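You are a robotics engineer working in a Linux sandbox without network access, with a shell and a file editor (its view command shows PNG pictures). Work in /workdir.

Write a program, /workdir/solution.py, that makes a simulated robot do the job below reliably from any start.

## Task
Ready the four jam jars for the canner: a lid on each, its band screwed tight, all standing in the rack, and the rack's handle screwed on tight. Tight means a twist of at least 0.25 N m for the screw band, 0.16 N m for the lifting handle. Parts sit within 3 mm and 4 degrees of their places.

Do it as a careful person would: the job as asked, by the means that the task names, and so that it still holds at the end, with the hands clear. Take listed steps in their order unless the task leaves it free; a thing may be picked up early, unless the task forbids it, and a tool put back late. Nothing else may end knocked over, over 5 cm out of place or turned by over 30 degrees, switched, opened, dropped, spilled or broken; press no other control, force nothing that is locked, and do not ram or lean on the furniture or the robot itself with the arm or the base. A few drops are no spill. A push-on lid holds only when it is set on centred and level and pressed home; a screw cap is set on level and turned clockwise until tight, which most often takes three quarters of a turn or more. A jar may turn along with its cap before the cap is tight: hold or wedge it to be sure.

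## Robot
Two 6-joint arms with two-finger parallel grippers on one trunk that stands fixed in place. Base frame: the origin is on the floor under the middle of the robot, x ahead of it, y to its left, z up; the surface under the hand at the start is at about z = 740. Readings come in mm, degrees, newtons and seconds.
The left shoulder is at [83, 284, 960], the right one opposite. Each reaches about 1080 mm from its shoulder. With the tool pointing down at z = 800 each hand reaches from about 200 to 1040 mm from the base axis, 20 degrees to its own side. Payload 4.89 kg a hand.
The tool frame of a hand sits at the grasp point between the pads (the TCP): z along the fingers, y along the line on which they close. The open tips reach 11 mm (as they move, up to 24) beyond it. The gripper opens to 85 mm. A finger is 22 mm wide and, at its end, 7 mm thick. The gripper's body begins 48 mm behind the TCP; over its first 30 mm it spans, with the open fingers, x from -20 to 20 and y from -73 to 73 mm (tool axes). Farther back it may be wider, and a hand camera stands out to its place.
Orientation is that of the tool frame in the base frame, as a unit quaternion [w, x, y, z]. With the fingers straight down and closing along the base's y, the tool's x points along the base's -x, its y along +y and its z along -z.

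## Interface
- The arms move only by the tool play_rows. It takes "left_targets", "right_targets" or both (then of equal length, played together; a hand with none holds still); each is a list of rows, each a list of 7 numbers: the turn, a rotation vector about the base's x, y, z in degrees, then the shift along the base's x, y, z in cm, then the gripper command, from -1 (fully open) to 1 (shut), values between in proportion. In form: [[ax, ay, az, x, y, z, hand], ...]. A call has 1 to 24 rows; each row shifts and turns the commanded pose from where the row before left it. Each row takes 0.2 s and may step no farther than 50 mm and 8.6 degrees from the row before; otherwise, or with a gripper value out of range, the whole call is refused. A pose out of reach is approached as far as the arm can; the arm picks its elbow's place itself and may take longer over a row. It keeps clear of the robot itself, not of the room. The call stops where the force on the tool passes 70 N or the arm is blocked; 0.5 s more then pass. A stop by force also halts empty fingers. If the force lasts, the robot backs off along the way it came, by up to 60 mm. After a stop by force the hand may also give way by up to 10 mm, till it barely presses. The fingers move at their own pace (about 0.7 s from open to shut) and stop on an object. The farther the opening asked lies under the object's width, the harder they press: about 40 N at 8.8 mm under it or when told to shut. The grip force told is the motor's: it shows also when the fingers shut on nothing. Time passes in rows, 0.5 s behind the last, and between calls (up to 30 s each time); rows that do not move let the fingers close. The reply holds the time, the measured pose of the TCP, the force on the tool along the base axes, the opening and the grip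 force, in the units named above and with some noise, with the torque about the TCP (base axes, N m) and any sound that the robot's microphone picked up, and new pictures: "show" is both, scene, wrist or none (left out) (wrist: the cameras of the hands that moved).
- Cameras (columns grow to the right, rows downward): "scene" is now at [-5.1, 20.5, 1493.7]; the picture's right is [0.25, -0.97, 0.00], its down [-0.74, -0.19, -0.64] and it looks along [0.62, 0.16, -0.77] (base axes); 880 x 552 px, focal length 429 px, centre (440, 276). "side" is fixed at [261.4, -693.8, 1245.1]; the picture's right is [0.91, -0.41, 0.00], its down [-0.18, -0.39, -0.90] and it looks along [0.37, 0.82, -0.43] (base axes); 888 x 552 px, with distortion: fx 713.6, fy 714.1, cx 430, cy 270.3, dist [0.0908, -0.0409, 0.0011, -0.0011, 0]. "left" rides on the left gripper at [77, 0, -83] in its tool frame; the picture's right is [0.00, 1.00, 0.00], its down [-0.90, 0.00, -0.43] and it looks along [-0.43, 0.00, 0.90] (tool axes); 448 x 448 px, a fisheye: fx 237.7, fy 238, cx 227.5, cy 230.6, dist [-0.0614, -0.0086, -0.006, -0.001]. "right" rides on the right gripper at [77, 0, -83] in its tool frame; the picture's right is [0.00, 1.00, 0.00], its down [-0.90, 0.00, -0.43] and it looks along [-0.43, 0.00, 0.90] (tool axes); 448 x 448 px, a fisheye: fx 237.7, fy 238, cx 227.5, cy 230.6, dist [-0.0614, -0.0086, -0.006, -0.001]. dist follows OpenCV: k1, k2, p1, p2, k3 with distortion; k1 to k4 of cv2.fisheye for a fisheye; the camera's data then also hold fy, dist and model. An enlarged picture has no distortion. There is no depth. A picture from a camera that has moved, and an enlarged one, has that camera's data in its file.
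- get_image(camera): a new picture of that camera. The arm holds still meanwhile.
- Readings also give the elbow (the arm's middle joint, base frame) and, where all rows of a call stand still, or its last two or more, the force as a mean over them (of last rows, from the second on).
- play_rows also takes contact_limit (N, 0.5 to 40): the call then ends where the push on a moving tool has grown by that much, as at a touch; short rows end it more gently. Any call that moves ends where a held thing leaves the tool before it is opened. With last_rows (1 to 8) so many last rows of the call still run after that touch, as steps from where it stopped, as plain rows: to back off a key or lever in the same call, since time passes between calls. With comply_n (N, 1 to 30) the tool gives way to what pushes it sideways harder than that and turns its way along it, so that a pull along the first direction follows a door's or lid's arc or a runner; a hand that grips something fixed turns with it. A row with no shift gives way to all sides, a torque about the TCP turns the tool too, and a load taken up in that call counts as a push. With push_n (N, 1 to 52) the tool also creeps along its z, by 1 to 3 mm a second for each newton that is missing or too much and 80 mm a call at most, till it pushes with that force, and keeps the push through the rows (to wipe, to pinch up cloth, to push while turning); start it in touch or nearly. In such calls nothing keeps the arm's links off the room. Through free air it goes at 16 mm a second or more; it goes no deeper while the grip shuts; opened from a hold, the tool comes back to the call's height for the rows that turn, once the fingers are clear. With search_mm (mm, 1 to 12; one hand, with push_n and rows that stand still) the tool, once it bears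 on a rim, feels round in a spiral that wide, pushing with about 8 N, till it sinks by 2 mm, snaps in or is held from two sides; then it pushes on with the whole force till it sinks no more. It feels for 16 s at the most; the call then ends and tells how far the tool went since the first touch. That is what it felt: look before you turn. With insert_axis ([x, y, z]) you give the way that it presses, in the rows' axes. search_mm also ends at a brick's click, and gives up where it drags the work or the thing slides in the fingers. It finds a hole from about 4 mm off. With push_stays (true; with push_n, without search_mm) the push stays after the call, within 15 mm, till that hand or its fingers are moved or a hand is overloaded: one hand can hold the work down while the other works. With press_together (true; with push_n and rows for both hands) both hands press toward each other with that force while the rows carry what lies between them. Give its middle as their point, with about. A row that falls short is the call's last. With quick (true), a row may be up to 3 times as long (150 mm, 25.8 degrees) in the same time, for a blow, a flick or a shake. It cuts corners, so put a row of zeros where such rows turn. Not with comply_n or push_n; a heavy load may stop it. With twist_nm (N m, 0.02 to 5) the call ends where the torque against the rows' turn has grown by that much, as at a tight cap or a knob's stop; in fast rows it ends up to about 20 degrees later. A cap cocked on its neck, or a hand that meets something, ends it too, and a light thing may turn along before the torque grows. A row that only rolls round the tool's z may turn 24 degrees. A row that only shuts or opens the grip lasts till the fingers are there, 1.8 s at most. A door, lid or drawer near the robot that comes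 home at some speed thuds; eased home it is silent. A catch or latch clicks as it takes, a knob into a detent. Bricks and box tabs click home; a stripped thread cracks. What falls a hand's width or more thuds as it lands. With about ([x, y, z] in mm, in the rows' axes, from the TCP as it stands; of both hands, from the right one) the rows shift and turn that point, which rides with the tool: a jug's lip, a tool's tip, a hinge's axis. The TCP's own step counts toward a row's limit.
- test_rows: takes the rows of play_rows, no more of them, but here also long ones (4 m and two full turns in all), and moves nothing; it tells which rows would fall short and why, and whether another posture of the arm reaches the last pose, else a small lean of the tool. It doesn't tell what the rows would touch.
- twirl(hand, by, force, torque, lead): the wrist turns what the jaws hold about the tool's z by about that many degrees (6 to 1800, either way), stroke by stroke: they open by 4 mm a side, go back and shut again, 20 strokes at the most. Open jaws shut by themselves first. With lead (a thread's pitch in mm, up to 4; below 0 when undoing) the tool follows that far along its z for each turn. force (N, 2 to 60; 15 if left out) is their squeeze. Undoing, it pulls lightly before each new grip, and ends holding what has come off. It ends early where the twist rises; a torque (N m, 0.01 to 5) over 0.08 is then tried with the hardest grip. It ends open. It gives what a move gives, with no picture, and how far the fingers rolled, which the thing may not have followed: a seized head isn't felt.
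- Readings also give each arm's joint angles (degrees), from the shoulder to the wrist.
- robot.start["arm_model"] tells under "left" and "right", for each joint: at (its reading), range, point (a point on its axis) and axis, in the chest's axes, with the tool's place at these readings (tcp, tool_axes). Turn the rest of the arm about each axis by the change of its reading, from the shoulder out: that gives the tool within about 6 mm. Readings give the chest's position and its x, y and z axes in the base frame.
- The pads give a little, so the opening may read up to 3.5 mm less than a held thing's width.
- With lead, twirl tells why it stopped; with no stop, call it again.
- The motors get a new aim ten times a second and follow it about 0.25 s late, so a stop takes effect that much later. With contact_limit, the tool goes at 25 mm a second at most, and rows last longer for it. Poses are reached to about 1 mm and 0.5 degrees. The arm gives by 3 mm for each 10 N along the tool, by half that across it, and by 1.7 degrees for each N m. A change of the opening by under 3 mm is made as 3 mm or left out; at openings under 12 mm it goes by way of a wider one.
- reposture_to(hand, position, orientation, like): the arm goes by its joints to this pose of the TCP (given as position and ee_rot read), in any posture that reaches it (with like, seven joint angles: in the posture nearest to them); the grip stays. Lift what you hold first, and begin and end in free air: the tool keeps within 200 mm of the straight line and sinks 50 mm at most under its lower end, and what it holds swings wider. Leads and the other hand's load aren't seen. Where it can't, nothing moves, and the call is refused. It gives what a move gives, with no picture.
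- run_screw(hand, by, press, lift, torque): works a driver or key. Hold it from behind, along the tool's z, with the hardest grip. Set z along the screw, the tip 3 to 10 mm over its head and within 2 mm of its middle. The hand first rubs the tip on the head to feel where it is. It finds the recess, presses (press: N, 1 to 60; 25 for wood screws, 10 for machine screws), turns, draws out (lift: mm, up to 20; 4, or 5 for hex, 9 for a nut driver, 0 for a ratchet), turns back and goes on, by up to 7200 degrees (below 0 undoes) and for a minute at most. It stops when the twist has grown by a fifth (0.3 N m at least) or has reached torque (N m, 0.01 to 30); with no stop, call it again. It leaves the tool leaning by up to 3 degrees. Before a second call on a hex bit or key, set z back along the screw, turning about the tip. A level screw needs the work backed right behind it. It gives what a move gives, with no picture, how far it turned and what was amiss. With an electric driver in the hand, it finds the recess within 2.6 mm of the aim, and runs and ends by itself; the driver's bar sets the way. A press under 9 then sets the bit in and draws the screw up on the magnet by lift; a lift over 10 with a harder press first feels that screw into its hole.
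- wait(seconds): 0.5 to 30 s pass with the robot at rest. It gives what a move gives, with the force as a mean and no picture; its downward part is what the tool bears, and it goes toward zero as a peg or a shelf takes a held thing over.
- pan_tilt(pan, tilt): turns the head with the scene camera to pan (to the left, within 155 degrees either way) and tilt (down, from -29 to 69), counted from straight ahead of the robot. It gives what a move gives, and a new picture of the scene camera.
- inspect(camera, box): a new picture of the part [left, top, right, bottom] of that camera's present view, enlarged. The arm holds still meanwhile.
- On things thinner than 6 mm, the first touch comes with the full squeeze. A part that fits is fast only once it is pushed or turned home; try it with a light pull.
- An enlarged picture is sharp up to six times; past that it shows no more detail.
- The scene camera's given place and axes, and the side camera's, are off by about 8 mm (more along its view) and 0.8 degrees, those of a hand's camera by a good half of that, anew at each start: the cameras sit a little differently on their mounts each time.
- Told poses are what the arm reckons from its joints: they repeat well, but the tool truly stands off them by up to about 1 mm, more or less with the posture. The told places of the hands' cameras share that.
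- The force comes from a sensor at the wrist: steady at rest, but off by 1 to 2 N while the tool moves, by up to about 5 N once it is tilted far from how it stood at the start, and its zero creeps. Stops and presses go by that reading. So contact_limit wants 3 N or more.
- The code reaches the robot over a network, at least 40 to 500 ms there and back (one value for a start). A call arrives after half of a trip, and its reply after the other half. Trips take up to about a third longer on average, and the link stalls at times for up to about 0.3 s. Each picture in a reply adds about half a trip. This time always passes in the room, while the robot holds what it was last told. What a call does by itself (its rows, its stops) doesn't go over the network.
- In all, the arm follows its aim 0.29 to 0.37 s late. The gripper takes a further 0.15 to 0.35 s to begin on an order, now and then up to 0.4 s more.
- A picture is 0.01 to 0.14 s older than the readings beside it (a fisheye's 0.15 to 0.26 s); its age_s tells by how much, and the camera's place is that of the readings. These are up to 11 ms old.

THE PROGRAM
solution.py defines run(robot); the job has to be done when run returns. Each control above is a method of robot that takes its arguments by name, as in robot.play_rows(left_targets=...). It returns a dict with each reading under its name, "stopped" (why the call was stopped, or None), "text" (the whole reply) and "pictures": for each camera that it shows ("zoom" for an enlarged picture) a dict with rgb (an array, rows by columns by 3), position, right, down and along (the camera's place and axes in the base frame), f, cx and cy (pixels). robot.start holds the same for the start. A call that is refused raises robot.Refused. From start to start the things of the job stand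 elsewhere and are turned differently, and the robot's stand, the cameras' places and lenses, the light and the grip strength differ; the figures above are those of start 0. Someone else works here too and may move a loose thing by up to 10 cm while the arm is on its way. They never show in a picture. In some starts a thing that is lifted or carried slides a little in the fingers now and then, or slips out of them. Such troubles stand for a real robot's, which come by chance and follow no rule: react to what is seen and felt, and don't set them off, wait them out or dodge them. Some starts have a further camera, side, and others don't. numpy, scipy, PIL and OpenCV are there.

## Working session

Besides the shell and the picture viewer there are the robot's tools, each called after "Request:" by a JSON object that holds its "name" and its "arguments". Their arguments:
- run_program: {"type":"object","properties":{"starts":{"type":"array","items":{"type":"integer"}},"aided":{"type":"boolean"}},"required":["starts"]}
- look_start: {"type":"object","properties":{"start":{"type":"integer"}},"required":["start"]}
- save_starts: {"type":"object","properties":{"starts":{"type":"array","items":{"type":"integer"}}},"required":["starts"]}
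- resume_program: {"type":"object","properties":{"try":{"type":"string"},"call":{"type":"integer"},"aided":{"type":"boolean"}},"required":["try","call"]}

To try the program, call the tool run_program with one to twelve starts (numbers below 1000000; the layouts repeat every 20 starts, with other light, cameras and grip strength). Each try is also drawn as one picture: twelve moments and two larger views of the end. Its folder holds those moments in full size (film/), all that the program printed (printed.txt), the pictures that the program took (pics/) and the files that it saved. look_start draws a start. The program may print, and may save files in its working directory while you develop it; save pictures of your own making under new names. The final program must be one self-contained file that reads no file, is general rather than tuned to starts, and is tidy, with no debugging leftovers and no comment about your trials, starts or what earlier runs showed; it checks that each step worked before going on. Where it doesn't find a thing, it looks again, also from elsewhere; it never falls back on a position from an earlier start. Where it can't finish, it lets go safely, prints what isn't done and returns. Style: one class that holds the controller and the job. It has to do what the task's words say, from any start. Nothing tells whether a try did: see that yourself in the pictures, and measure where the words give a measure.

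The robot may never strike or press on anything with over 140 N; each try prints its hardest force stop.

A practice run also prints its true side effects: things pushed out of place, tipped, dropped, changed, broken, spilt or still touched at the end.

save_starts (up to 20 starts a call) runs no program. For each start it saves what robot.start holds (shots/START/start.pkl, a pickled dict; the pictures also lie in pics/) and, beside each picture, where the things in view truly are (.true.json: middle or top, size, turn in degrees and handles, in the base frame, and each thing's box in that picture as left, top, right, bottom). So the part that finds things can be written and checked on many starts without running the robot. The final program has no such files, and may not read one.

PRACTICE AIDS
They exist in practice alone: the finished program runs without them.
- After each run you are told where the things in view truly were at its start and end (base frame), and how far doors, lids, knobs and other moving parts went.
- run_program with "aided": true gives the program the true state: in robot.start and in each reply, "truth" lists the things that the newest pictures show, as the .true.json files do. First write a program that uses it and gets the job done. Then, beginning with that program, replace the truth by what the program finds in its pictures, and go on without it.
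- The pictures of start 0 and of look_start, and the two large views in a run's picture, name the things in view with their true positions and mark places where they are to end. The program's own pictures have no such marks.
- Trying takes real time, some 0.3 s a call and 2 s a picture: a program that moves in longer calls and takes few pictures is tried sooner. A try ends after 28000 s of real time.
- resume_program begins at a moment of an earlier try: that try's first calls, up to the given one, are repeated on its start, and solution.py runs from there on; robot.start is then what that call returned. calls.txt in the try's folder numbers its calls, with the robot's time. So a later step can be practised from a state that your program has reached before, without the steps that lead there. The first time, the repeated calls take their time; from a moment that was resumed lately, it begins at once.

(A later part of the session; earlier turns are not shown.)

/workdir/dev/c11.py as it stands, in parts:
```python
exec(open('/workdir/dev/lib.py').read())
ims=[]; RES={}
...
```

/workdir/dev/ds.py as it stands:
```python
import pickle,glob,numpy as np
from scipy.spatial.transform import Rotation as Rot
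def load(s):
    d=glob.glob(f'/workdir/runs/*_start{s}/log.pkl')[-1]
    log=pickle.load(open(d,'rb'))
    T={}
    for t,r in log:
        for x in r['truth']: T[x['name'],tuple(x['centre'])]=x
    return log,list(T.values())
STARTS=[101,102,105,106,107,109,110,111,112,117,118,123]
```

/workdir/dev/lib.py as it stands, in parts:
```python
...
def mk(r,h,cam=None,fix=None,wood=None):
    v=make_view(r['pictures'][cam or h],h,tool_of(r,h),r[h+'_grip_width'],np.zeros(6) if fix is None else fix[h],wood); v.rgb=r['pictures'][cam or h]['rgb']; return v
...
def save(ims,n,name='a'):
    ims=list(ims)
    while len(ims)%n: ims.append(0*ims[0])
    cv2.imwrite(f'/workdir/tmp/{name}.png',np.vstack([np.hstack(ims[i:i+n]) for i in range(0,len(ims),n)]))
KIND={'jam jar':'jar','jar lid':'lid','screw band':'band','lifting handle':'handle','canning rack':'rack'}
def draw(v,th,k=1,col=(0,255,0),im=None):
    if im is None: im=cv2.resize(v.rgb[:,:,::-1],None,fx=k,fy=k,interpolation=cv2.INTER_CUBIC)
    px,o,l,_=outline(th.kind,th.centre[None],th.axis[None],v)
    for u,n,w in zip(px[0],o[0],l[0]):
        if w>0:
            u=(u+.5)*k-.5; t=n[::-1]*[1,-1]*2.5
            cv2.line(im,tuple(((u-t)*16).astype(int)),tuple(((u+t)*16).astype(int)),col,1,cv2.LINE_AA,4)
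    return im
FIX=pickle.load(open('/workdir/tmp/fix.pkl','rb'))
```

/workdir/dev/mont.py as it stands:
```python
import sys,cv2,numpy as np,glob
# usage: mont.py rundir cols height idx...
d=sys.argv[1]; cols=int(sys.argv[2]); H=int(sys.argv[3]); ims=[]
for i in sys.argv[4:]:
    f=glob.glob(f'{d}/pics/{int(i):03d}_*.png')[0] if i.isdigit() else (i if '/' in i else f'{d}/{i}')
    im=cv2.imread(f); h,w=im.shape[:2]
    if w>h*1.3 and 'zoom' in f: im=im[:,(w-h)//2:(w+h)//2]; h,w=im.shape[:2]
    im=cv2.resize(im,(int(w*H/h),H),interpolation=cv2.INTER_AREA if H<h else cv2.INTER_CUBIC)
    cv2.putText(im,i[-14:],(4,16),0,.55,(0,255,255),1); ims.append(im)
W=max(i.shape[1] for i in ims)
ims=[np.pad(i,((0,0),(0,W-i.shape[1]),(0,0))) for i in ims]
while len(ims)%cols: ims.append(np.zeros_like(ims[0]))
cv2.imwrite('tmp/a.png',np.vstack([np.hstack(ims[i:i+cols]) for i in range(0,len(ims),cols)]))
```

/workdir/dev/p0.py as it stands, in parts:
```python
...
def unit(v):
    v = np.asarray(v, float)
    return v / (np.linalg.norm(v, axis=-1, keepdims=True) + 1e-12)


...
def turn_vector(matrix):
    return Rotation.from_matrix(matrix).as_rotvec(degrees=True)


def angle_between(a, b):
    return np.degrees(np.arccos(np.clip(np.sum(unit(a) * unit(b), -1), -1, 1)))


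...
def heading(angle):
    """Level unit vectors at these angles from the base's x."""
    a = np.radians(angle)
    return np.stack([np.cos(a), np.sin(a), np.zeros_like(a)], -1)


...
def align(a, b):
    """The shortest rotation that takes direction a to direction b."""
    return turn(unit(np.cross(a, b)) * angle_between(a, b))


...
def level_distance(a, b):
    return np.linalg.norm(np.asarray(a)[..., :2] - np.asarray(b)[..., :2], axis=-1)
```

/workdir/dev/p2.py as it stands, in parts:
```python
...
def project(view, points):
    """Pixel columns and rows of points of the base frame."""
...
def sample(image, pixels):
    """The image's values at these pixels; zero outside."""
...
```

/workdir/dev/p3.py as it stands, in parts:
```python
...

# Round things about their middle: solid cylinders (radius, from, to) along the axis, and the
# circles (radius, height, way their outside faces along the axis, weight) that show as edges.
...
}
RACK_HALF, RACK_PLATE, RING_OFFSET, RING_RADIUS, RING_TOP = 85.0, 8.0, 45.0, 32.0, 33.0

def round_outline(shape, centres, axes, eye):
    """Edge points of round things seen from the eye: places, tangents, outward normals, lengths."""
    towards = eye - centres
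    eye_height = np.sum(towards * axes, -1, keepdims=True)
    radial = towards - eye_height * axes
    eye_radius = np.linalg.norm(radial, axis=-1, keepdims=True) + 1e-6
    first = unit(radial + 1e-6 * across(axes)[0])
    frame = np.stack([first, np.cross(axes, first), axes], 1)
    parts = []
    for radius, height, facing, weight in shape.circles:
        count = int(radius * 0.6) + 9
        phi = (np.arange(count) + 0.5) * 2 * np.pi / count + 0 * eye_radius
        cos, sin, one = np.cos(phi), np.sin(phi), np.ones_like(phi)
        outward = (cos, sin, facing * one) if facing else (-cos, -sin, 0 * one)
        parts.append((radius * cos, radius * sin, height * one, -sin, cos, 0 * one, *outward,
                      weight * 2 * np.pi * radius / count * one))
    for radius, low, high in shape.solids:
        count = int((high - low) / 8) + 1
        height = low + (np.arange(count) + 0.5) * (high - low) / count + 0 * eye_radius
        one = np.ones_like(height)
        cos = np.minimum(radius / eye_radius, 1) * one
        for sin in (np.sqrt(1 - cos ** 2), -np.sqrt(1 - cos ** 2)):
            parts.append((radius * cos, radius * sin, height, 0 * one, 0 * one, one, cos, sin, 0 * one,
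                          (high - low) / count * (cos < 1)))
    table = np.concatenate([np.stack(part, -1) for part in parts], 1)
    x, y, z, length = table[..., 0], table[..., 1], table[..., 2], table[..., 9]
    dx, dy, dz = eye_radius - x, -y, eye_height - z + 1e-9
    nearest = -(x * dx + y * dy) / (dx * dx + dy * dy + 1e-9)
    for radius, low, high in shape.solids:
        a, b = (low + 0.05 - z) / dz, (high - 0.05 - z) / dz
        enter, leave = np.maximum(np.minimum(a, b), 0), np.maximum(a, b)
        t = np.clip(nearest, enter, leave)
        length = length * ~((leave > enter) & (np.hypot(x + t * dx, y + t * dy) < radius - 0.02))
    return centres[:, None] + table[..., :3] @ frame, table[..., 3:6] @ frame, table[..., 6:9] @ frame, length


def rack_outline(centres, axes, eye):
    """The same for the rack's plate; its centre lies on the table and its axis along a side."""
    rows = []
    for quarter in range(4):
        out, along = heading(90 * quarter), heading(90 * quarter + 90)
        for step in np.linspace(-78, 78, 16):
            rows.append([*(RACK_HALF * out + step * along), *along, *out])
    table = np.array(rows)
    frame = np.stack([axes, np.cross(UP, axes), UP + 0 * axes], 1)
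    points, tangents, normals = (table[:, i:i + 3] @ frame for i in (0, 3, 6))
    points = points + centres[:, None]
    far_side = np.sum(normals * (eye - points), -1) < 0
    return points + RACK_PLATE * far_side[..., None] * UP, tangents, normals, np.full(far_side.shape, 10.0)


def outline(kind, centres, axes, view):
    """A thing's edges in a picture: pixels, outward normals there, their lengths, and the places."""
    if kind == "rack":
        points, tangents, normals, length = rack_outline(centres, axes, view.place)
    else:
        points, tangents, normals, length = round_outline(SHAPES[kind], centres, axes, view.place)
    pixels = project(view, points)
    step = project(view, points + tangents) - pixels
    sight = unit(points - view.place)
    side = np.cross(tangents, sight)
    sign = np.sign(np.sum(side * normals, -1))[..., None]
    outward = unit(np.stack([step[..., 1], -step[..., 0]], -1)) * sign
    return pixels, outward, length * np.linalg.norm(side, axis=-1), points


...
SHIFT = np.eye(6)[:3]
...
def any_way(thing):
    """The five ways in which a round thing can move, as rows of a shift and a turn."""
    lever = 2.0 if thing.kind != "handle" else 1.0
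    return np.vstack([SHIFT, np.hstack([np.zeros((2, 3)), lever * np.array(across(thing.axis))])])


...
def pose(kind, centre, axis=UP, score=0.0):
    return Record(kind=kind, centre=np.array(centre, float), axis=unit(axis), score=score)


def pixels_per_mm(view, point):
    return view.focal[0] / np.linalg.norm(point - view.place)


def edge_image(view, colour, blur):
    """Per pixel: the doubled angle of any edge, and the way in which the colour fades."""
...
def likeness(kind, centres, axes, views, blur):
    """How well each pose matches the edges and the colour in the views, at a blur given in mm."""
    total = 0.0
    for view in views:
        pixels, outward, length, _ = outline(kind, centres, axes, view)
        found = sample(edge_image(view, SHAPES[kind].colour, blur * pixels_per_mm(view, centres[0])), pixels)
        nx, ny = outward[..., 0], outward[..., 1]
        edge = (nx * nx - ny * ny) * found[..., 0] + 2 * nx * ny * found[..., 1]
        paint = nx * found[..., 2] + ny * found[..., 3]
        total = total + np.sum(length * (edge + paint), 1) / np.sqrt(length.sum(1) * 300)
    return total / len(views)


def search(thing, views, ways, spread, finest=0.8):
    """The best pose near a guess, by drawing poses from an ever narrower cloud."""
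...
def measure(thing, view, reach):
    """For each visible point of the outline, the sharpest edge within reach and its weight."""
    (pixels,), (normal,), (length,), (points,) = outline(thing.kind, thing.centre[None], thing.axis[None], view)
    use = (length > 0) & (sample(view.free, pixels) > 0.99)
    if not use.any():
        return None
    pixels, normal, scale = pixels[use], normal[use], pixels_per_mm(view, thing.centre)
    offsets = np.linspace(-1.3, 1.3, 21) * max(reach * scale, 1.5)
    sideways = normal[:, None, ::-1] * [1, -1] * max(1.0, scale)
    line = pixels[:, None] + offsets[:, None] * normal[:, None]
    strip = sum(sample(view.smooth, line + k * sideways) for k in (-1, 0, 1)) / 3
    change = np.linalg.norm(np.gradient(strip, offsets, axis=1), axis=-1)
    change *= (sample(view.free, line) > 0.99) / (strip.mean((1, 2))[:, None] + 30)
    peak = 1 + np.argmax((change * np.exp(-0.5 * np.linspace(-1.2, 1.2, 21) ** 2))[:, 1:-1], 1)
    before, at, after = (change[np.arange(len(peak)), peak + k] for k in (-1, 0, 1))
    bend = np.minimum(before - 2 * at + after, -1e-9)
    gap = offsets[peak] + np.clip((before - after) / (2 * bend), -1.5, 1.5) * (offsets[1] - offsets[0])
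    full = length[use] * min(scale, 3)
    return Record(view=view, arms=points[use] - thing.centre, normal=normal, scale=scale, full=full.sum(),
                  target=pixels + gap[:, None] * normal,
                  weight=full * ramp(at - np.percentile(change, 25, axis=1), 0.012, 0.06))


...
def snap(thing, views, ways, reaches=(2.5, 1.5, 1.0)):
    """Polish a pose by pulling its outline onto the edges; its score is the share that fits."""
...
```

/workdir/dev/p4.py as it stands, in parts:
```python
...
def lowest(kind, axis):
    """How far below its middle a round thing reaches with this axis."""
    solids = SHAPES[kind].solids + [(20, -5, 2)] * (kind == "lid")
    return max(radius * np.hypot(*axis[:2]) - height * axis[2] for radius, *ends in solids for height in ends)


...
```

View /workdir/tmp/a.png

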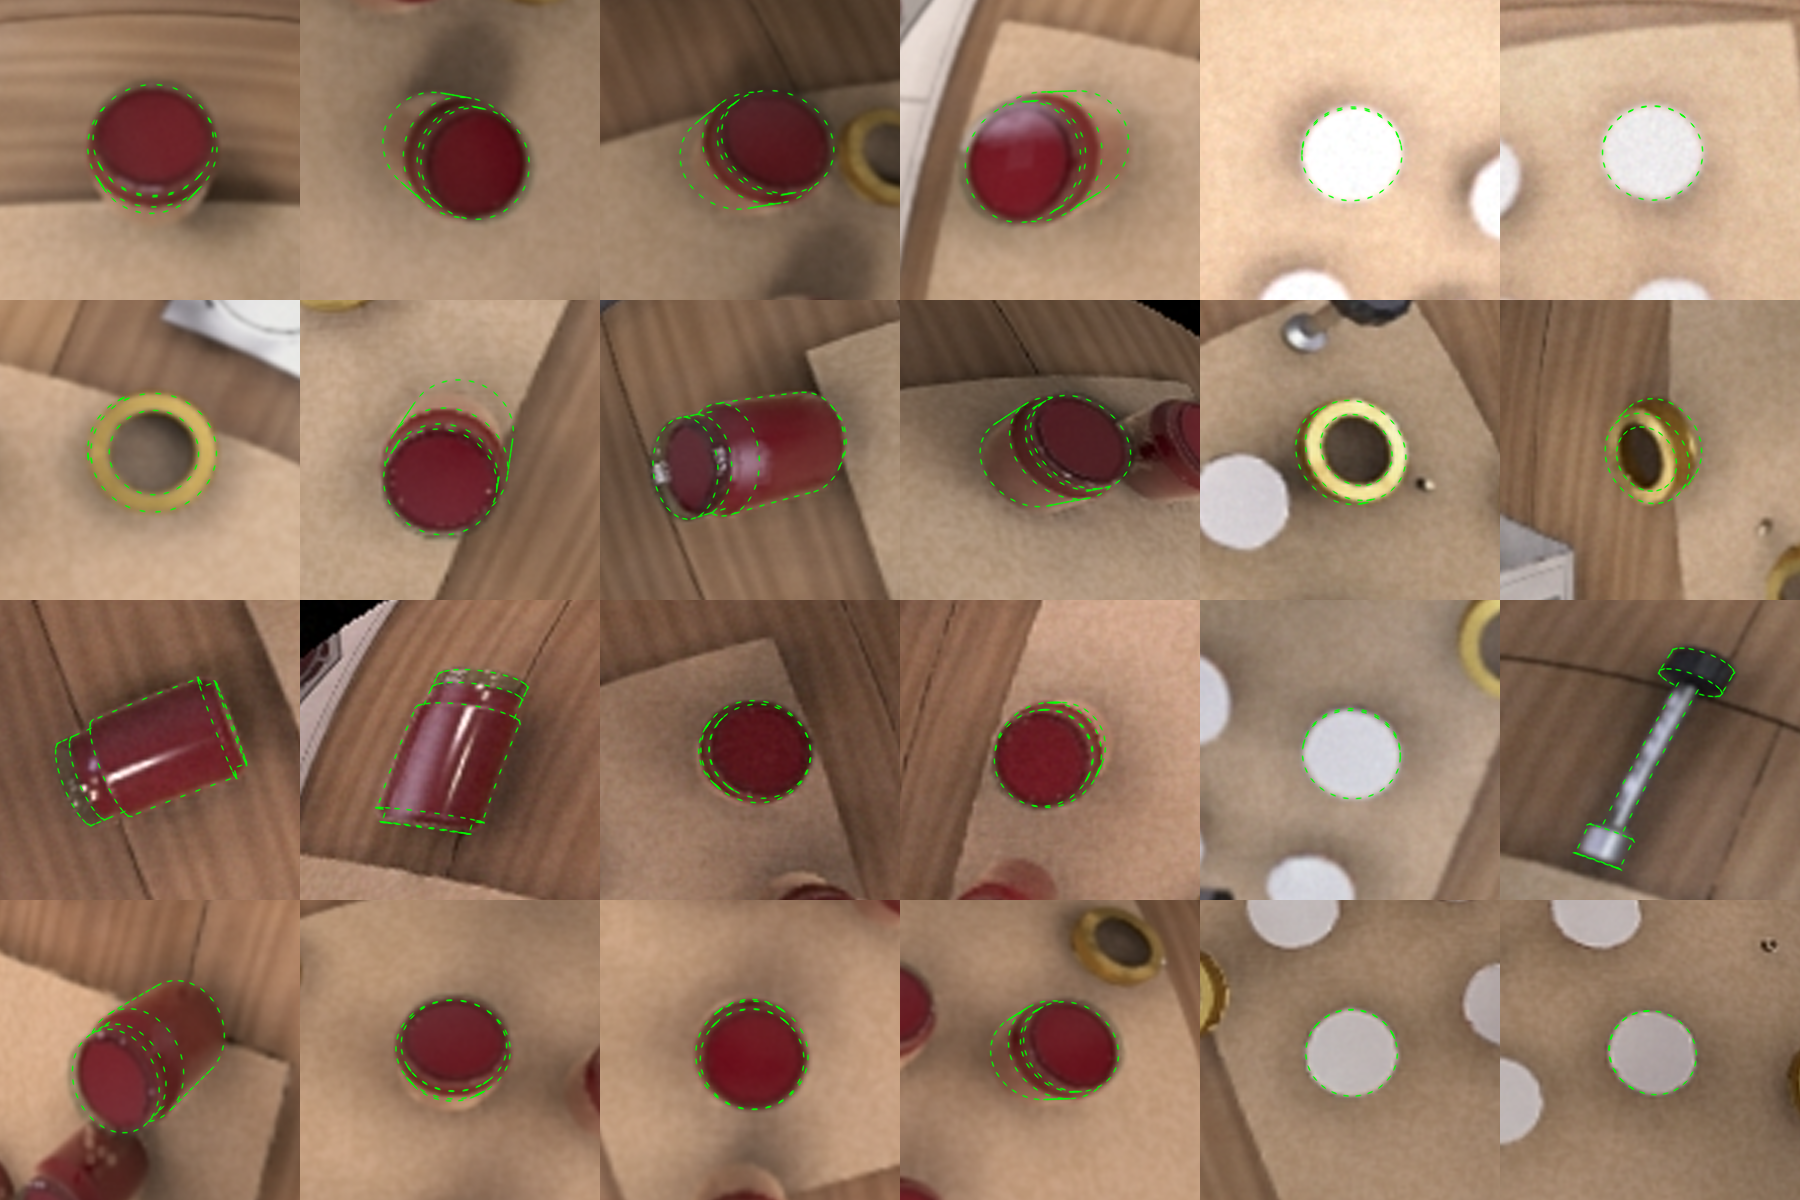

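```bash
cd /workdir && python - <<'E'
s=open('dev/p3.py').read()
i=s.index('# Round things about'); j=s.index('RACK_HALF')
s=s[:i]+'''# Round things about their middle. Their solids are cylinders along the axis: radius, from, to.
# Their circles show as edges: radius, height, the way that their outside faces along the axis
# (0 for a hole), how much they count, and whether the thing's colour ends there.
SHAPES = {
    "jar": Record(colour="red", solids=[(23, -41, -34), (27.8, -34, 21), (24.2, 21, 33.5)],
                  circles=[(23, -41, -1, 0.7, 0), (27.8, -34, -1, 1, 1), (27.8, 21, 1, 1, 1), (24.2, 33.5, 1, 1, 1),
                           (24.2, 41, 1, 0.6, 0), (20, 40, 0, 0.4, 0)]),
    "lid": Record(colour="white", solids=[(24.3, 2, 4.3)], circles=[(24.3, 4.3, 1, 1, 1), (24.3, 2, -1, 1, 1)]),
    "band": Record(colour="gold", solids=[(28.5, -8.5, 4), (27.3, 4, 9)],
                   circles=[(27.3, 9, 1, 1, 1), (28.6, -8.5, -1, 1, 1), (19.4, 9, 0, 1.5, 1), (25.5, -8.5, 0, 1, 0)]),
    "handle": Record(colour="grey", solids=[(15.8, 44, 58.5), (5, -46, 44), (11, -61.5, -46)],
                     circles=[(15.8, 58.5, 1, 1, 1), (15.8, 44, -1, 1, 1), (11, -46, 1, 1, 1), (11, -61.5, -1, 1, 1)]),
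    "rack": Record(colour="grey"),
}
'''+s[j:]
s=s.replace("for radius, height, facing, weight in shape.circles","for radius, height, facing, weight, painted in shape.circles")
s=s.replace("weight * 2 * np.pi * radius / count * one))","weight * 2 * np.pi * radius / count * one, painted * one))")
s=s.replace("(high - low) / count * (cos < 1)))","(high - low) / count * (cos < 1), one))")
s=s.replace("    return centres[:, None] + table[..., :3] @ frame, table[..., 3:6] @ frame, table[..., 6:9] @ frame, length",
"    return (centres[:, None] + table[..., :3] @ frame, table[..., 3:6] @ frame, table[..., 6:9] @ frame,\n            length, table[..., 10])")
s=s.replace("np.full(far_side.shape, 10.0)","10.0, 1.0")
s=s.replace("points, tangents, normals, length = ","points, tangents, normals, length, painted = ")
s=s.replace("return pixels, outward, length * np.linalg.norm(side, axis=-1), points","return Record(points=points, pixels=pixels, outward=outward, painted=painted,\n                  length=length * np.linalg.norm(side, axis=-1))")
s=s.replace('''        pixels, outward, length, _ = outline(kind, centres, axes, view)
        found = sample(edge_image(view, SHAPES[kind].colour, blur * pixels_per_mm(view, centres[0])), pixels)
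        nx, ny = outward[..., 0], outward[..., 1]
''','''        line = outline(kind, centres, axes, view)
        found = sample(edge_image(view, SHAPES[kind].colour, blur * pixels_per_mm(view, centres[0])), line.pixels)
        nx, ny = line.outward[..., 0], line.outward[..., 1]
''').replace("np.sum(length * (edge + paint), 1) / np.sqrt(length.sum(1) * 300)","np.sum(line.length * (edge + line.painted * paint), 1) / np.sqrt(line.length.sum(1) * 300)")
s=s.replace("    (pixels,), (normal,), (length,), (points,) = outline(thing.kind, thing.centre[None], thing.axis[None], view)\n","    line = outline(thing.kind, thing.centre[None], thing.axis[None], view)\n    pixels, normal, length, points = line.pixels[0], line.outward[0], line.length[0], line.points[0]\n")
open('dev/p3.py','w').write(s)
s=open('dev/lib.py').read().replace("px,o,l,_=outline(th.kind,th.centre[None],th.axis[None],v)","L=outline(th.kind,th.centre[None],th.axis[None],v); px,o,l=L.pixels,L.outward,L.length"); open('dev/lib.py','w').write(s)
E
python dev/c11.py | grep -E "jar|^1" | paste - - | cut -c1-170
cat > dev/c12.py <<'E'
exec(open('/workdir/dev/lib.py').read())
RES=pickle.load(open('/workdir/tmp/res.pkl','rb')); ims=[]
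def tilt(th): return angle_between(th.axis,UP)
for kind in sys.argv[1:]:
  for s in STARTS:
    log,T=load(s); o=[]
    for t,r in log:
        if t=='look' and KIND[r['thing']['name']]==kind:
            h=r['hand']; v=mk(r,h,fix=FIX[s]); z=mk(r,h,'zoom',FIX[s],v.wood); t=r['thing']
            g=min((x for x in RES[s] if x.kind==kind),key=lambda x:level_distance(x.centre,t['centre']))
            a=search(g,[z],any_way(g),4,.5); b=snap(a,[z],any_way(a),(1.5,1,.7))
            L=pose(kind,[*g.centre[:2],t['foot_top_z'][0]+lowest(kind,UP) if t['tilt']<1 else 744.5+lowest(kind,UP)])
            c=search(L,[z],SHIFT,4,.5); d=snap(c,[z],SHIFT,(1.5,1,.7))
            o.append('%d/%.0f/%.0f z%.0f s%.2f %.2f L%.2f %.2f z%.0f|'%(t['tilt'],tilt(a),tilt(b),b.centre[2]-t['centre'][2],a.score,b.score,c.score-a.score,d.score-b.score,d.centre[2]-t['centre'][2]))
            if abs(tilt(b)-t['tilt'])>3 or t['tilt']>25: ims.append(cv2.resize(draw(z,b),(360,360),interpolation=cv2.INTER_AREA))
    print(s,kind,*o)
save(ims[:20],5)
E
python dev/c12.py jar band handle
```

```text
101	   6s jar 1.44 [-2 1 -4] 9/13 BAD| 1.56 [1 1 -2] 1/0| 1.51 [0 3 -3] 3/0| 1.42 [1 -1 -3] 3/0| FALSE 0.67
102	   6s jar 1.57 [-0 1 -2] 1/0| 1.25 [1 -0 -2] 34/33| 1.56 [-0 2 -2] 3/0| 1.44 [1 1 -1] 3/0| FALSE 0.66
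105	   6s jar 1.09 [3 -2 0] 89/90| 1.11 [1 1 3] 86/90| 1.55 [4 -0 -3] 2/0 BAD| 1.46 [4 -1 -1] 3/0 BAD| FALSE 0.72
106	   5s jar 1.54 [2 -2 -2] 3/0| 1.49 [3 3 -5] 4/0 BAD| 1.47 [3 1 -3] 4/0 BAD| 1.37 [3 1 -6] 4/0 BAD| FALSE 0.82
107	   6s jar 1.28 [0 1 0] 53/55| 1.59 [1 -1 -2] 1/0| 1.32 [1 -1 -0] 3/0| 1.43 [1 -1 -2] 13/14| FALSE 0.53
109	   6s jar 1.44 [0 -1 -2] 13/15| 1.59 [0 -0 -3] 1/0| 1.45 [-1 -1 -2] 2/0| 1.48 [-1 1 -3] 2/0| FALSE 0.56
110	   6s jar 1.56 [1 0 -0] 4/0| 1.40 [0 -1 -1] 1/0| 1.18 [0 1 2] 88/90| 1.50 [1 -2 -1] 3/0| FALSE 0.65
111	   6s jar 1.57 [-0 2 -2] 1/0| 1.55 [0 1 -3] 1/0| 1.48 [0 1 -2] 1/0| 1.11 [-1 -0 -1] 86/90| FALSE 0.59
112	   6s jar 1.60 [-1 1 -1] 1/0| 1.42 [-1 -1 -2] 1/0| 1.38 [-0 0 -1] 13/14| 1.09 [-0 -1 1] 91/90| FALSE 0.64
117	   6s jar 1.07 [-0 2 -1] 61/64| 1.40 [-1 2 -3] 3/0| 1.50 [1 1 -3] 2/0| 1.57 [1 -0 -2] 0/0| FALSE 0.61
118	   6s jar 1.63 [-0 1 -3] 1/0| 1.51 [1 -1 -1] 3/0| 1.34 [-1 -1 -2] 12/14| 1.56 [1 0 -3] 2/0| FALSE 0.74
123	   7s jar 1.40 [1 1 -3] 2/0| 1.36 [0 -2 -2] 0/0| 1.43 [2 -2 -3] 1/0 BAD| 1.36 [-0 -2 -2] 0/0| FALSE 0.67
101 jar 0/1/0 z-0 s1.32 0.73 L0.05 -0.01 z-0| 13/13/14 z-1 s1.66 0.68 L-0.59 -0.27 z-2| 0/5/0 z-0 s1.23 0.70 L0.11 -0.01 z-0| 0/2/0 z-0 s1.18 0.71 L0.10 -0.00 z-0|
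102 jar 0/1/0 z0 s1.30 0.73 L0.07 0.01 z0| 0/1/0 z-0 s1.27 0.75 L0.03 -0.00 z0| 0/4/0 z0 s1.29 0.76 L0.06 -0.00 z0| 33/27/28 z0 s1.43 0.52 L-0.51 -0.23 z-6|
105 jar 90/83/82 z-0 s0.91 0.33 L-0.57 -0.18 z20| 0/6/1 z-0 s1.06 0.65 L0.18 0.10 z0| 0/6/0 z1 s1.23 0.68 L0.09 0.03 z1| 90/89/89 z-1 s0.86 0.35 L-0.59 -0.23 z10|
106 jar 0/1/0 z0 s1.30 0.76 L0.05 -0.00 z0| 0/7/5 z-1 s1.17 0.45 L0.20 0.31 z0| 0/5/0 z-0 s1.26 0.75 L0.17 -0.01 z-0| 0/5/0 z-0 s1.14 0.77 L0.12 -0.01 z-0|
107 jar 14/15/14 z-0 s1.56 0.62 L-0.65 -0.24 z-0| 55/55/55 z2 s0.95 0.47 L-0.62 -0.31 z-8| 0/1/0 z1 s1.33 0.76 L0.04 -0.00 z1| 0/1/0 z1 s1.34 0.76 L0.09 0.00 z1|
109 jar 0/0/0 z-1 s1.30 0.73 L0.03 -0.02 z-0| 0/0/0 z-1 s1.34 0.71 L0.02 -0.01 z-0| 0/1/0 z-0 s1.33 0.77 L0.04 -0.03 z-0| 15/15/15 z-0 s1.28 0.70 L-0.52 -0.42 z-5|
110 jar 0/0/0 z1 s1.36 0.76 L0.03 -0.02 z1| 0/0/0 z1 s1.40 0.76 L0.01 -0.01 z1| 0/1/0 z1 s1.32 0.77 L0.06 -0.03 z1| 90/89/90 z0 s0.88 0.44 L-0.57 -0.32 z14|
111 jar 0/2/0 z1 s1.30 0.77 L0.07 -0.04 z1| 0/1/0 z0 s1.32 0.75 L0.06 -0.05 z1| 0/3/0 z1 s1.26 0.79 L0.09 -0.06 z1| 90/92/93 z1 s0.89 0.49 L-0.58 -0.37 z25|
112 jar 90/88/89 z3 s1.14 0.56 L-0.64 -0.36 z7| 0/0/0 z1 s1.33 0.78 L0.01 -0.02 z1| 0/0/0 z1 s1.32 0.76 L0.01 0.00 z1| 14/15/15 z0 s1.62 0.68 L-0.66 -0.32 z-2|
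117 jar 0/2/0 z1 s1.27 0.74 L0.08 -0.01 z1| 0/2/0 z0 s1.12 0.75 L0.08 -0.01 z0| 0/7/6 z0 s1.23 0.45 L0.06 0.25 z0| 64/65/64 z3 s0.96 0.46 L-0.67 -0.31 z-8|
118 jar 14/13/13 z2 s1.28 0.47 L-0.43 -0.16 z2| 0/0/0 z1 s1.38 0.77 L0.02 -0.03 z1| 0/1/0 z1 s1.38 0.77 L0.00 -0.04 z1| 0/2/0 z0 s1.31 0.75 L0.10 -0.05 z0|
123 jar 0/1/0 z1 s1.29 0.67 L0.03 -0.02 z1| 0/3/0 z1 s1.10 0.76 L0.06 -0.00 z1| 0/1/0 z0 s1.30 0.70 L0.05 -0.02 z1| 0/5/1 z1 s1.24 0.61 L0.13 0.09 z1|
101 band 0/1/0 z-0 s1.63 0.87 L-0.01 -0.01 z-0| 0/2/0 z-2 s1.55 0.59 L-0.03 0.01 z-1| 0/1/0 z-0 s1.65 0.80 L-0.02 -0.02 z-0| 0/1/0 z-1 s1.67 0.79 L-0.01 -0.01 z-1|
102 band 0/1/0 z-0 s1.69 0.83 L-0.03 -0.01 z-0| 0/1/0 z-1 s1.69 0.81 L-0.04 0.00 z-1| 0/1/0 z0 s1.71 0.84 L-0.04 -0.01 z0| 14/14/14 z-0 s1.49 0.85 L-0.46 -0.49 z-3|
105 band 0/1/0 z1 s1.61 0.70 L-0.00 0.01 z1| 0/2/0 z1 s1.60 0.64 L-0.01 0.00 z1| 0/2/2 z-2 s1.58 0.82 L-0.05 0.04 z-0| 0/2/0 z-1 s1.68 0.84 L-0.04 0.01 z-1|
106 band 0/2/0 z-1 s1.57 0.63 L-0.02 0.00 z-1| 0/1/1 z0 s1.41 0.51 L-0.05 -0.03 z-1| 0/0/0 z-1 s1.48 0.85 L0.02 -0.01 z-1| 15/14/16 z-1 s1.65 0.80 L-0.51 -0.37 z3|
107 band 0/1/0 z1 s1.60 0.58 L0.02 0.00 z1| 0/1/0 z1 s1.64 0.58 L-0.01 0.00 z1| 0/1/1 z1 s1.53 0.57 L-0.00 -0.01 z1| 0/2/0 z-0 s1.53 0.69 L-0.02 -0.02 z-0|
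109 band 14/15/13 z-1 s1.56 0.75 L-0.55 -0.38 z-1| 0/1/0 z-0 s1.63 0.74 L-0.01 0.00 z-0| 0/2/0 z-0 s1.64 0.71 L-0.05 0.00 z-0| 14/14/14 z-0 s1.51 0.67 L-0.56 -0.37 z1|
110 band 0/1/0 z1 s1.60 0.61 L-0.01 0.01 z1| 16/15/16 z1 s1.59 0.73 L-0.58 -0.36 z4| 0/1/1 z-1 s1.66 0.81 L-0.01 -0.01 z-1| 14/6/19 z-1 s1.33 0.81 L-0.20 -0.44 z-6|
111 band 11/11/11 z0 s1.62 0.78 L-0.41 -0.35 z0| 15/15/15 z0 s1.43 0.76 L-0.66 -0.53 z-4| 17/18/18 z1 s1.55 0.68 L-0.60 -0.38 z0| 0/2/1 z-0 s1.67 0.69 L-0.07 -0.01 z-0|
112 band 0/1/0 z1 s1.68 0.81 L-0.00 0.00 z1| 0/2/0 z1 s1.63 0.67 L-0.02 0.01 z1| 18/19/19 z0 s1.53 0.71 L-0.62 -0.38 z3| 0/1/0 z-0 s1.60 0.82 L0.00 -0.01 z-0|
117 band 14/13/23 z2 s1.51 0.79 L-0.29 -0.36 z7| 0/2/1 z-0 s1.63 0.68 L-0.05 0.02 z-0| 0/1/1 z-1 s1.63 0.79 L-0.02 0.00 z-1| 0/1/0 z-0 s1.67 0.84 L-0.02 0.00 z-0|
118 band 0/1/1 z-0 s1.60 0.69 L-0.01 -0.03 z1| 0/1/0 z1 s1.62 0.62 L-0.01 0.02 z1| 0/1/0 z-1 s1.69 0.82 L-0.02 0.02 z-1| 0/1/0 z-0 s1.63 0.79 L0.02 0.00 z-0|
123 band 15/16/15 z1 s1.52 0.77 L-0.59 -0.43 z2| 0/1/0 z1 s1.60 0.56 L-0.02 0.00 z1| 0/2/2 z-2 s1.59 0.78 L-0.01 -0.01 z-1| 0/1/0 z-0 s1.63 0.82 L-0.01 0.00 z-0|
101 handle 0/0/0 z-0 s0.93 0.67 L0.01 -0.02 z1|
102 handle 0/0/0 z3 s0.97 0.60 L0.02 -0.04 z2|
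105 handle 87/86/86 z-3 s1.08 0.47 L-0.96 -0.32 z55|
106 handle 0/0/0 z1 s0.80 0.63 L0.12 0.00 z0|
107 handle 109/107/111 z1 s0.70 0.64 L-0.52 -0.43 z16|
109 handle 0/0/0 z1 s0.94 0.63 L0.00 -0.04 z1|
110 handle 0/0/0 z1 s0.95 0.66 L-0.01 -0.01 z1|
111 handle 0/0/0 z1 s0.93 0.68 L-0.00 -0.01 z1|
112 handle 0/0/0 z2 s0.98 0.66 L-0.00 -0.07 z1|
117 handle 0/0/0 z1 s0.95 0.64 L0.01 0.00 z1|
118 handle 0/0/0 z1 s0.89 0.67 L0.09 0.02 z1|
123 handle 0/0/0 z3 s0.91 0.64 L0.00 -0.03 z2|
```

View /workdir/tmp/a.png

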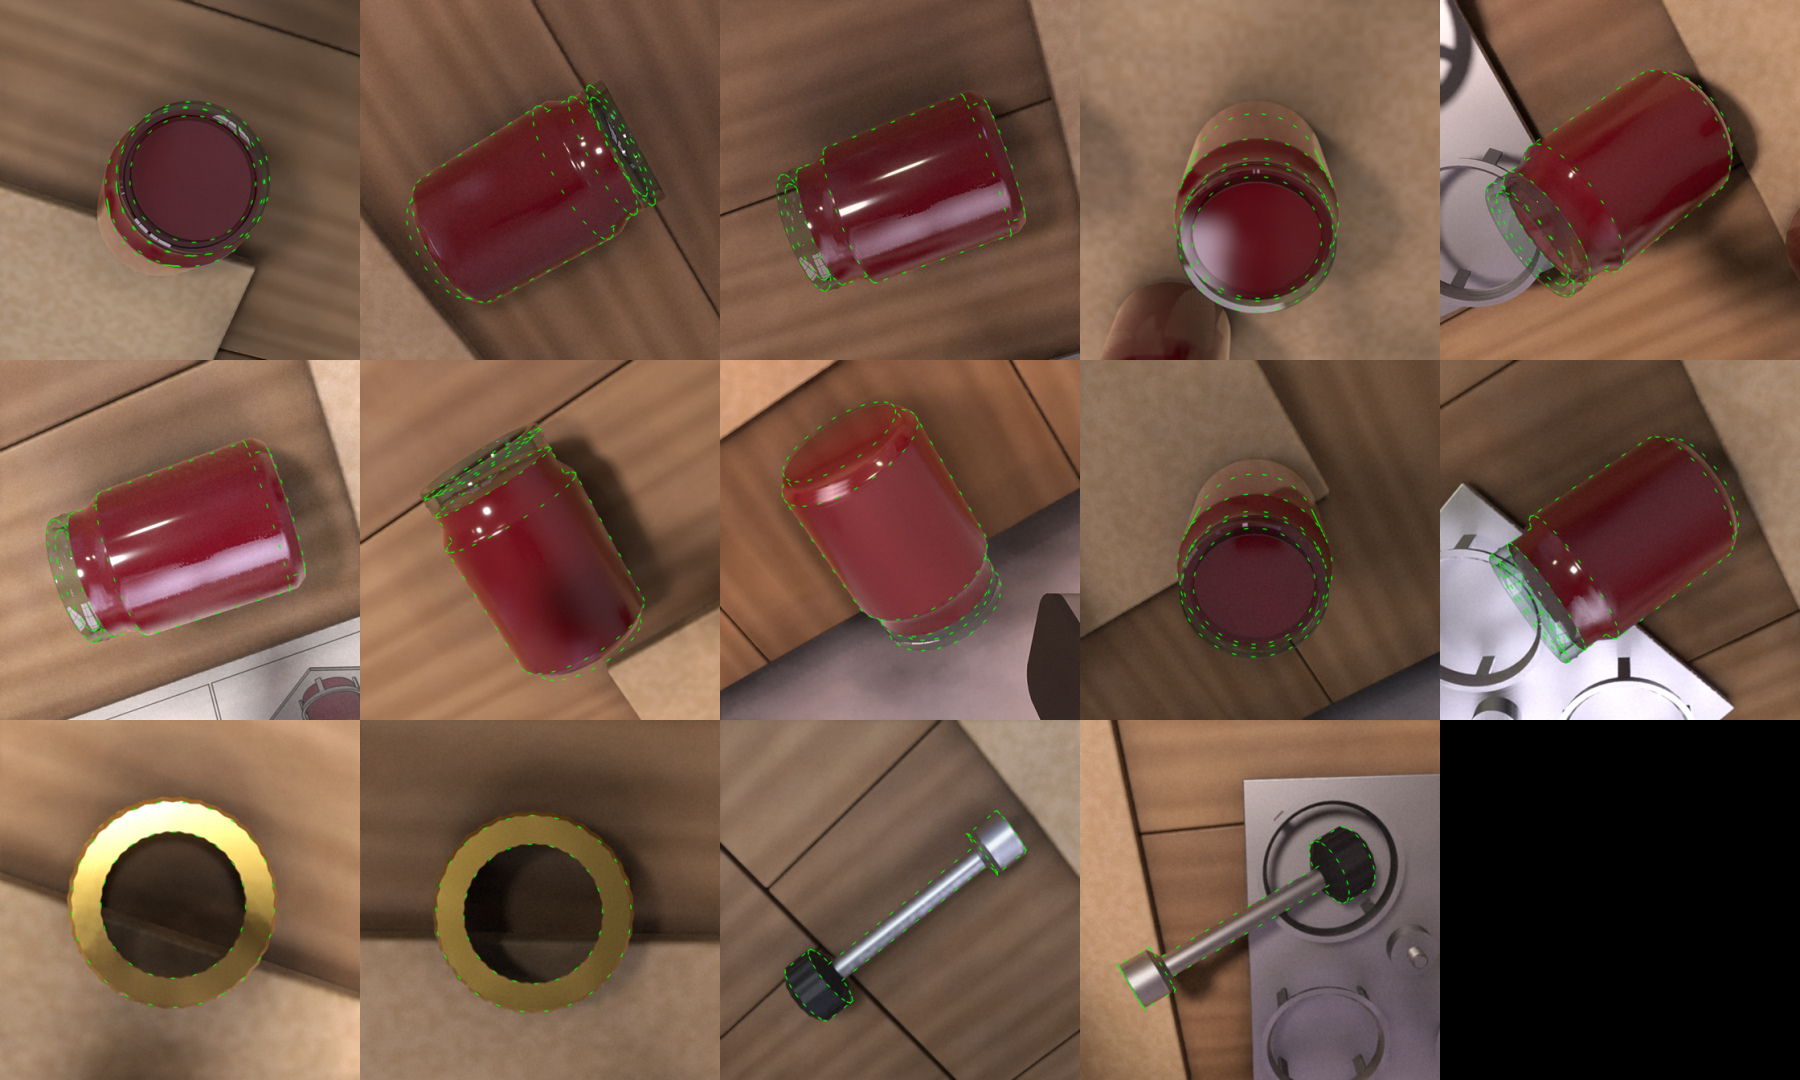

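```bash
cd /workdir
ls runs/009_start0/pics runs/008_start0/pics | tr '\n' ' '; python dev/mont.py runs/009_start0 3 552 $(ls runs/009_start0/pics/*zoom.png | head -3)
```

```text
runs/008_start0/pics: 074_scene.json 074_scene.png 075_zoom.json 075_zoom.png 076_left.json 076_left.png 077_zoom.json 077_zoom.png 078_scene.json 078_scene.png 084_scene.json 084_scene.png 090_scene.json 090_scene.png 095_scene.json 095_scene.png 100_scene.json 100_scene.png 105_scene.json 105_scene.png  runs/009_start0/pics: 000_left.json 000_left.png 000_right.json 000_right.png 000_scene.json 000_scene.png 000_side.json 000_side.png 005_side.json 005_side.png 006_zoom.json 006_zoom.png 009_zoom.json 009_zoom.png 013_zoom.json 013_zoom.png 017_right.json 017_right.png 018_zoom.json 018_zoom.png 026_right.json 026_right.png 027_zoom.json 027_zoom.png 028_zoom.json 028_zoom.png 029_scene.json 029_scene.png 031_scene.json 031_scene.png 033_scene.json 033_scene.png 035_scene.json 035_scene.png 037_scene.json 037_scene.png 044_scene.json 044_scene.png 046_scene.json 046_scene.png 048_scene.json 048_scene.png 055_scene.json 055_scene.png 057_scene.json 057_scene.png 059_scene.json 059_scene.png 066_scene.json 066_scene.png 068_scene.json 068_scene.png 070_scene.json 070_scene.png 073_scene.json 073_scene.png 076_scene.json 076_scene.png 079_scene.json 079_scene.png 082_scene.json 082_scene.png 083_zoom.json 083_zoom.png 
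```

View /workdir/tmp/a.png

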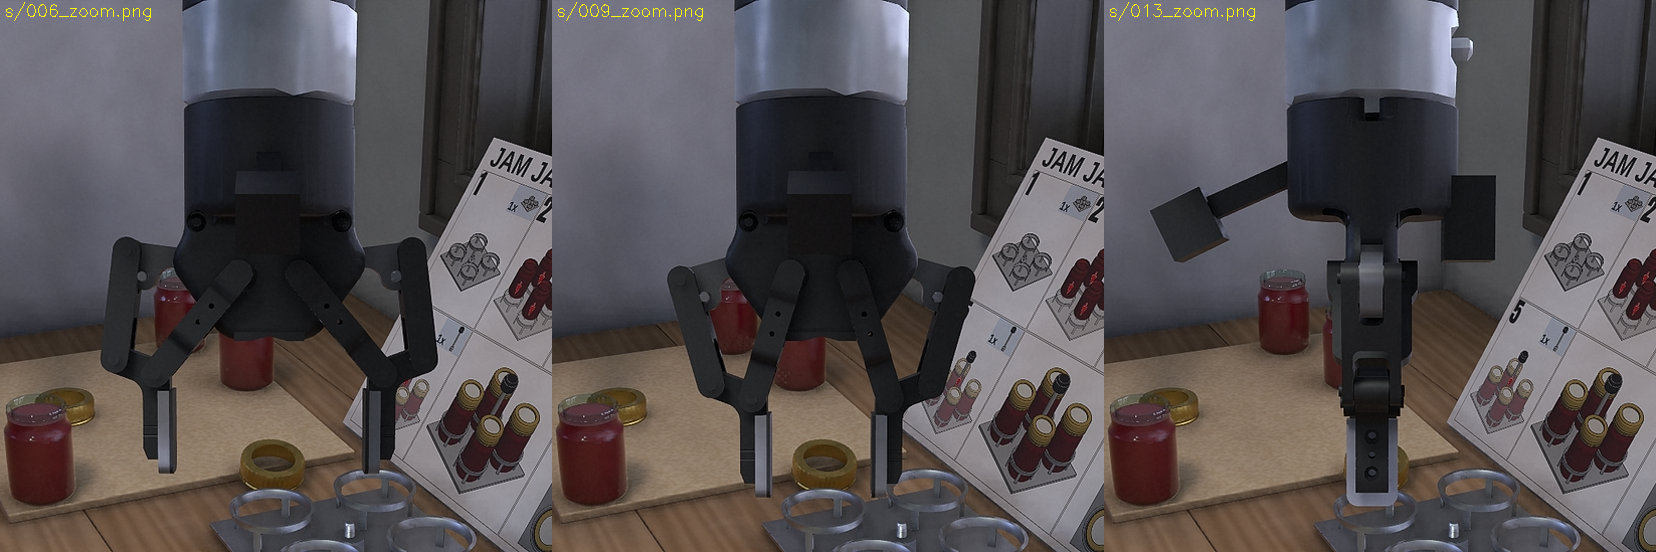

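```bash
cd /workdir && cat > dev/c13.py <<'E'
exec(open('/workdir/dev/lib.py').read())
out=[]; D=[]
for s in STARTS:
    log,T=load(s)
    for t,r in log:
        if t=='look' and r['thing']['name']=='canning rack':
            h=r['hand']; v=mk(r,h,fix=FIX[s]); z=mk(r,h,'zoom',FIX[s],v.wood); l=pose('rack',np.array(r['thing']['centre'])*[1,1,0]+UP*740,heading(r['thing']['yaw']))
            b=snap(search(l,[z],SLIDE_AND_TURN,3),[z],SLIDE_AND_TURN); print(s,b.centre-l.centre,'%.2f'%b.score,turn_vector(align(l.axis,b.axis))[2].round(2)); D.append((z,b))
for name,rs,hs in (('ring',(22,40),(0,40)),('stud',(1,19),(0,40))):
  R,H=np.meshgrid(np.arange(*rs,.25),np.arange(hs[1],hs[0],-.5)); acc=[0,0]; n=0
  for z,b in D:
        g=cv2.GaussianBlur(z.rgb.astype(np.float32),(0,0),.6); gx,gy=cv2.Sobel(g,-1,1,0)/8,cv2.Sobel(g,-1,0,1)/8
        for c in ([b.centre+45*(i*b.axis+j*np.cross(UP,b.axis)) for i in(-1,1) for j in(-1,1)] if name=='ring' else [b.centre]):
            d=z.place-c; a0=np.degrees(np.arctan2(d[1],d[0])); n+=1
            for j,ph in enumerate((np.r_[-80:81:8],np.r_[100:261:8])):
                P=c+R[...,None,None]*heading(a0+ph)+H[...,None,None]*UP; u=project(z,P); tn=unit(project(z,P+heading(a0+ph+90))-u)
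                e=np.linalg.norm(sample(gx,u)*tn[...,1:]-sample(gy,u)*tn[...,:1],axis=-1)
                acc[j]=acc[j]+(e/(e+12)).mean(-1)
  for j in (0,1):
    A=acc[j]/n; pk=(A==ndimage.maximum_filter(A,(7,5)))&(A>np.percentile(A,80))
    print(name,n,['near','far'][j],[(float(R[i]),float(H[i]),round(float(A[i]),2)) for i in zip(*np.nonzero(pk))])
    im=cv2.applyColorMap(cv2.resize((255*(A-A.min())/np.ptp(A)).astype(np.uint8),(448,448),interpolation=cv2.INTER_CUBIC),cv2.COLORMAP_INFERNO)
    for hh in range(0,40,5): cv2.putText(im,str(hh),(0,int((hs[1]-hh)*11.2)+5),0,.4,(0,255,0))
    for rr in range(rs[0]+2,rs[1],2): cv2.putText(im,str(rr),(int((rr-rs[0])*24.9)-5,12),0,.4,(0,255,0))
    out.append(im)
save(out+[draw(z,b) for z,b in D[:8]],4)
E
python dev/c13.py; cut -c1-150 runs/008_start0/printed.txt | tail -32
```

```text
101 [0.6  1.33 0.  ] 0.67 0.18
102 [0.04 0.02 0.  ] 0.64 0.38
105 [ 1.56 -2.37  0.  ] 0.72 -0.12
106 [ 0.42 -0.3   0.  ] 0.74 0.4
107 [ 0.41 -0.98  0.  ] 0.62 -0.03
109 [ 0.67 -1.09  0.  ] 0.61 0.27
110 [ 1.91 -1.85  0.  ] 0.73 -0.26
111 [0.35 1.3  0.  ] 0.72 -0.42
112 [-0.35  0.8   0.  ] 0.74 -0.59
117 [-0.78  0.32  0.  ] 0.73 0.36
118 [0.18 0.29 0.  ] 0.72 0.14
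123 [ 0.06 -0.15  0.  ] 0.68 0.32
ring 48 near [(35.0, 39.5, 0.48), (31.75, 39.0, 0.57), (30.0, 34.0, 0.68), (32.5, 32.5, 0.55), (27.75, 28.0, 0.53), (30.0, 27.0, 0.64), (30.5, 17.0, 0.48), (30.75, 14.0, 0.48)]
ring 48 far [(31.25, 40.0, 0.66), (28.75, 39.0, 0.68), (35.5, 33.0, 0.62), (26.75, 32.0, 0.5), (32.75, 31.5, 0.67), (37.25, 26.0, 0.57), (31.25, 24.0, 0.54), (36.5, 13.5, 0.52)]
stud 12 near [(2.5, 31.0, 0.79), (4.25, 21.5, 0.62), (11.75, 18.0, 0.8), (12.0, 7.5, 0.7), (11.5, 5.5, 0.71), (10.5, 1.0, 0.71)]
stud 12 far [(3.0, 31.0, 0.68), (1.0, 21.0, 0.66), (12.25, 19.5, 0.64), (1.0, 14.0, 0.52), (4.25, 12.0, 0.58), (13.5, 9.0, 0.46), (1.0, 5.5, 0.47), (13.25, 2.0, 0.44)]
at left t 112.0 p [329.2   7.8 780.9] yaw 80.1 tilt 69.9 F [0.8, -3.6, 1.5] M [0.37, -0.04, -0.17] w 85.1 gf 0.0 []
[9.6, 46.8, 0.0, 144.1, 189.8, 20.1, 88.9]
hold left t 114.6 p [329.4   8.2 781.2] yaw 79.9 tilt 70.1 F [0.7, -4.3, 4.8] M [0.38, -0.04, -0.22] w 55.7 gf 39.8 []
grip right t 116.8 p [328.4  -0.5 833.1] yaw 94.9 tilt 0.4 F [-2.4, -0.6, -0.5] M [-0.02, 0.04, 0.02] w 56.3 gf 39.6 []
       [(' lid', [327.0, 2.0, 822.0], 154.0, 0), (' jar', [328.0, 2.0, 781.0], 78.0, 0), ('band', [328.0, 2.0, 820.0], -78.0, 0)]
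0 yaw 92.4 0.33 -0.44 [-3.0, -1.7, -0.6] None []
1 yaw 89.5 0.45 -0.53 [-3.1, -1.3, -0.9] None []
2 yaw 87.0 0.66 -0.74 [-4.5, -2.7, 0.8] None []
3 yaw 84.4 0.86 -0.98 [-3.8, -2.1, -0.6] None []
       [(' lid', [327.0, 1.0, 822.0], 152.0, 0), (' jar', [328.0, 1.0, 781.0], 77.0, 0), ('band', [328.0, 1.0, 820.0], -86.0, 0)]
4 yaw 81.8 0.98 -1.12 [-4.6, -4.5, 1.4] None []
5 yaw 79.0 1.22 -1.3 [-6.5, -2.4, 0.5] None []
6 yaw 75.6 1.1 -1.19 [-2.9, -0.6, 0.2] None []
7 yaw 73.0 1.24 -1.34 [-4.5, 1.8, -0.6] None []
       [(' lid', [327.0, 1.0, 822.0], 145.0, 0), (' jar', [327.0, 1.0, 781.0], 71.0, 0), ('band', [328.0, 1.0, 820.0], -95.0, 0)]
8 yaw 70.2 1.33 -1.42 [-4.4, 0.5, -0.5] None []
9 yaw 66.9 1.09 -1.31 [-6.2, -1.6, 0.7] None []
10 yaw 63.5 0.84 -1.08 [-3.7, -1.1, -0.5] None []
11 yaw 60.3 0.74 -0.93 [-4.0, 1.5, -0.4] None []
       [(' lid', [327.0, 2.0, 822.0], 143.0, 0), (' jar', [328.0, 2.0, 781.0], 70.0, 0), ('band', [328.0, 2.0, 820.0], -97.0, 0)]
12 yaw 56.9 0.6 -0.78 [-4.4, 2.4, -0.3] None []
13 yaw 53.7 0.37 -0.55 [-5.3, 1.9, -0.2] None []
14 yaw 51.1 0.78 -0.85 [-4.5, 1.8, 0.1] None []
15 yaw 48.8 1.13 -1.17 [-4.7, 1.0, -0.2] None []
       [(' lid', [328.0, 3.0, 822.0], 143.0, 0), (' jar', [328.0, 3.0, 781.0], 69.0, 0), ('band', [329.0, 3.0, 820.0], -98.0, 0)]
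16 yaw 46.3 1.35 -1.43 [-6.8, 1.5, -0.6] None []
17 yaw 42.8 1.12 -1.27 [-5.2, 2.0, -0.2] None []
18 yaw 39.6 0.94 -1.12 [-4.3, 2.8, -0.1] None []
19 yaw 36.4 0.77 -1.0 [-5.7, 2.6, -1.1] None []
       [(' lid', [328.0, 2.0, 822.0], 142.0, 0), (' jar', [328.0, 2.0, 781.0], 69.0, 0), ('band', [328.0, 2.0, 820.0], -99.0, 0)]
20 yaw 33.0 0.68 -0.88 [-3.7, 2.7, -0.3] None []
21 yaw 29.5 0.38 -0.6 [-5.2, 5.2, -0.1] None []
```

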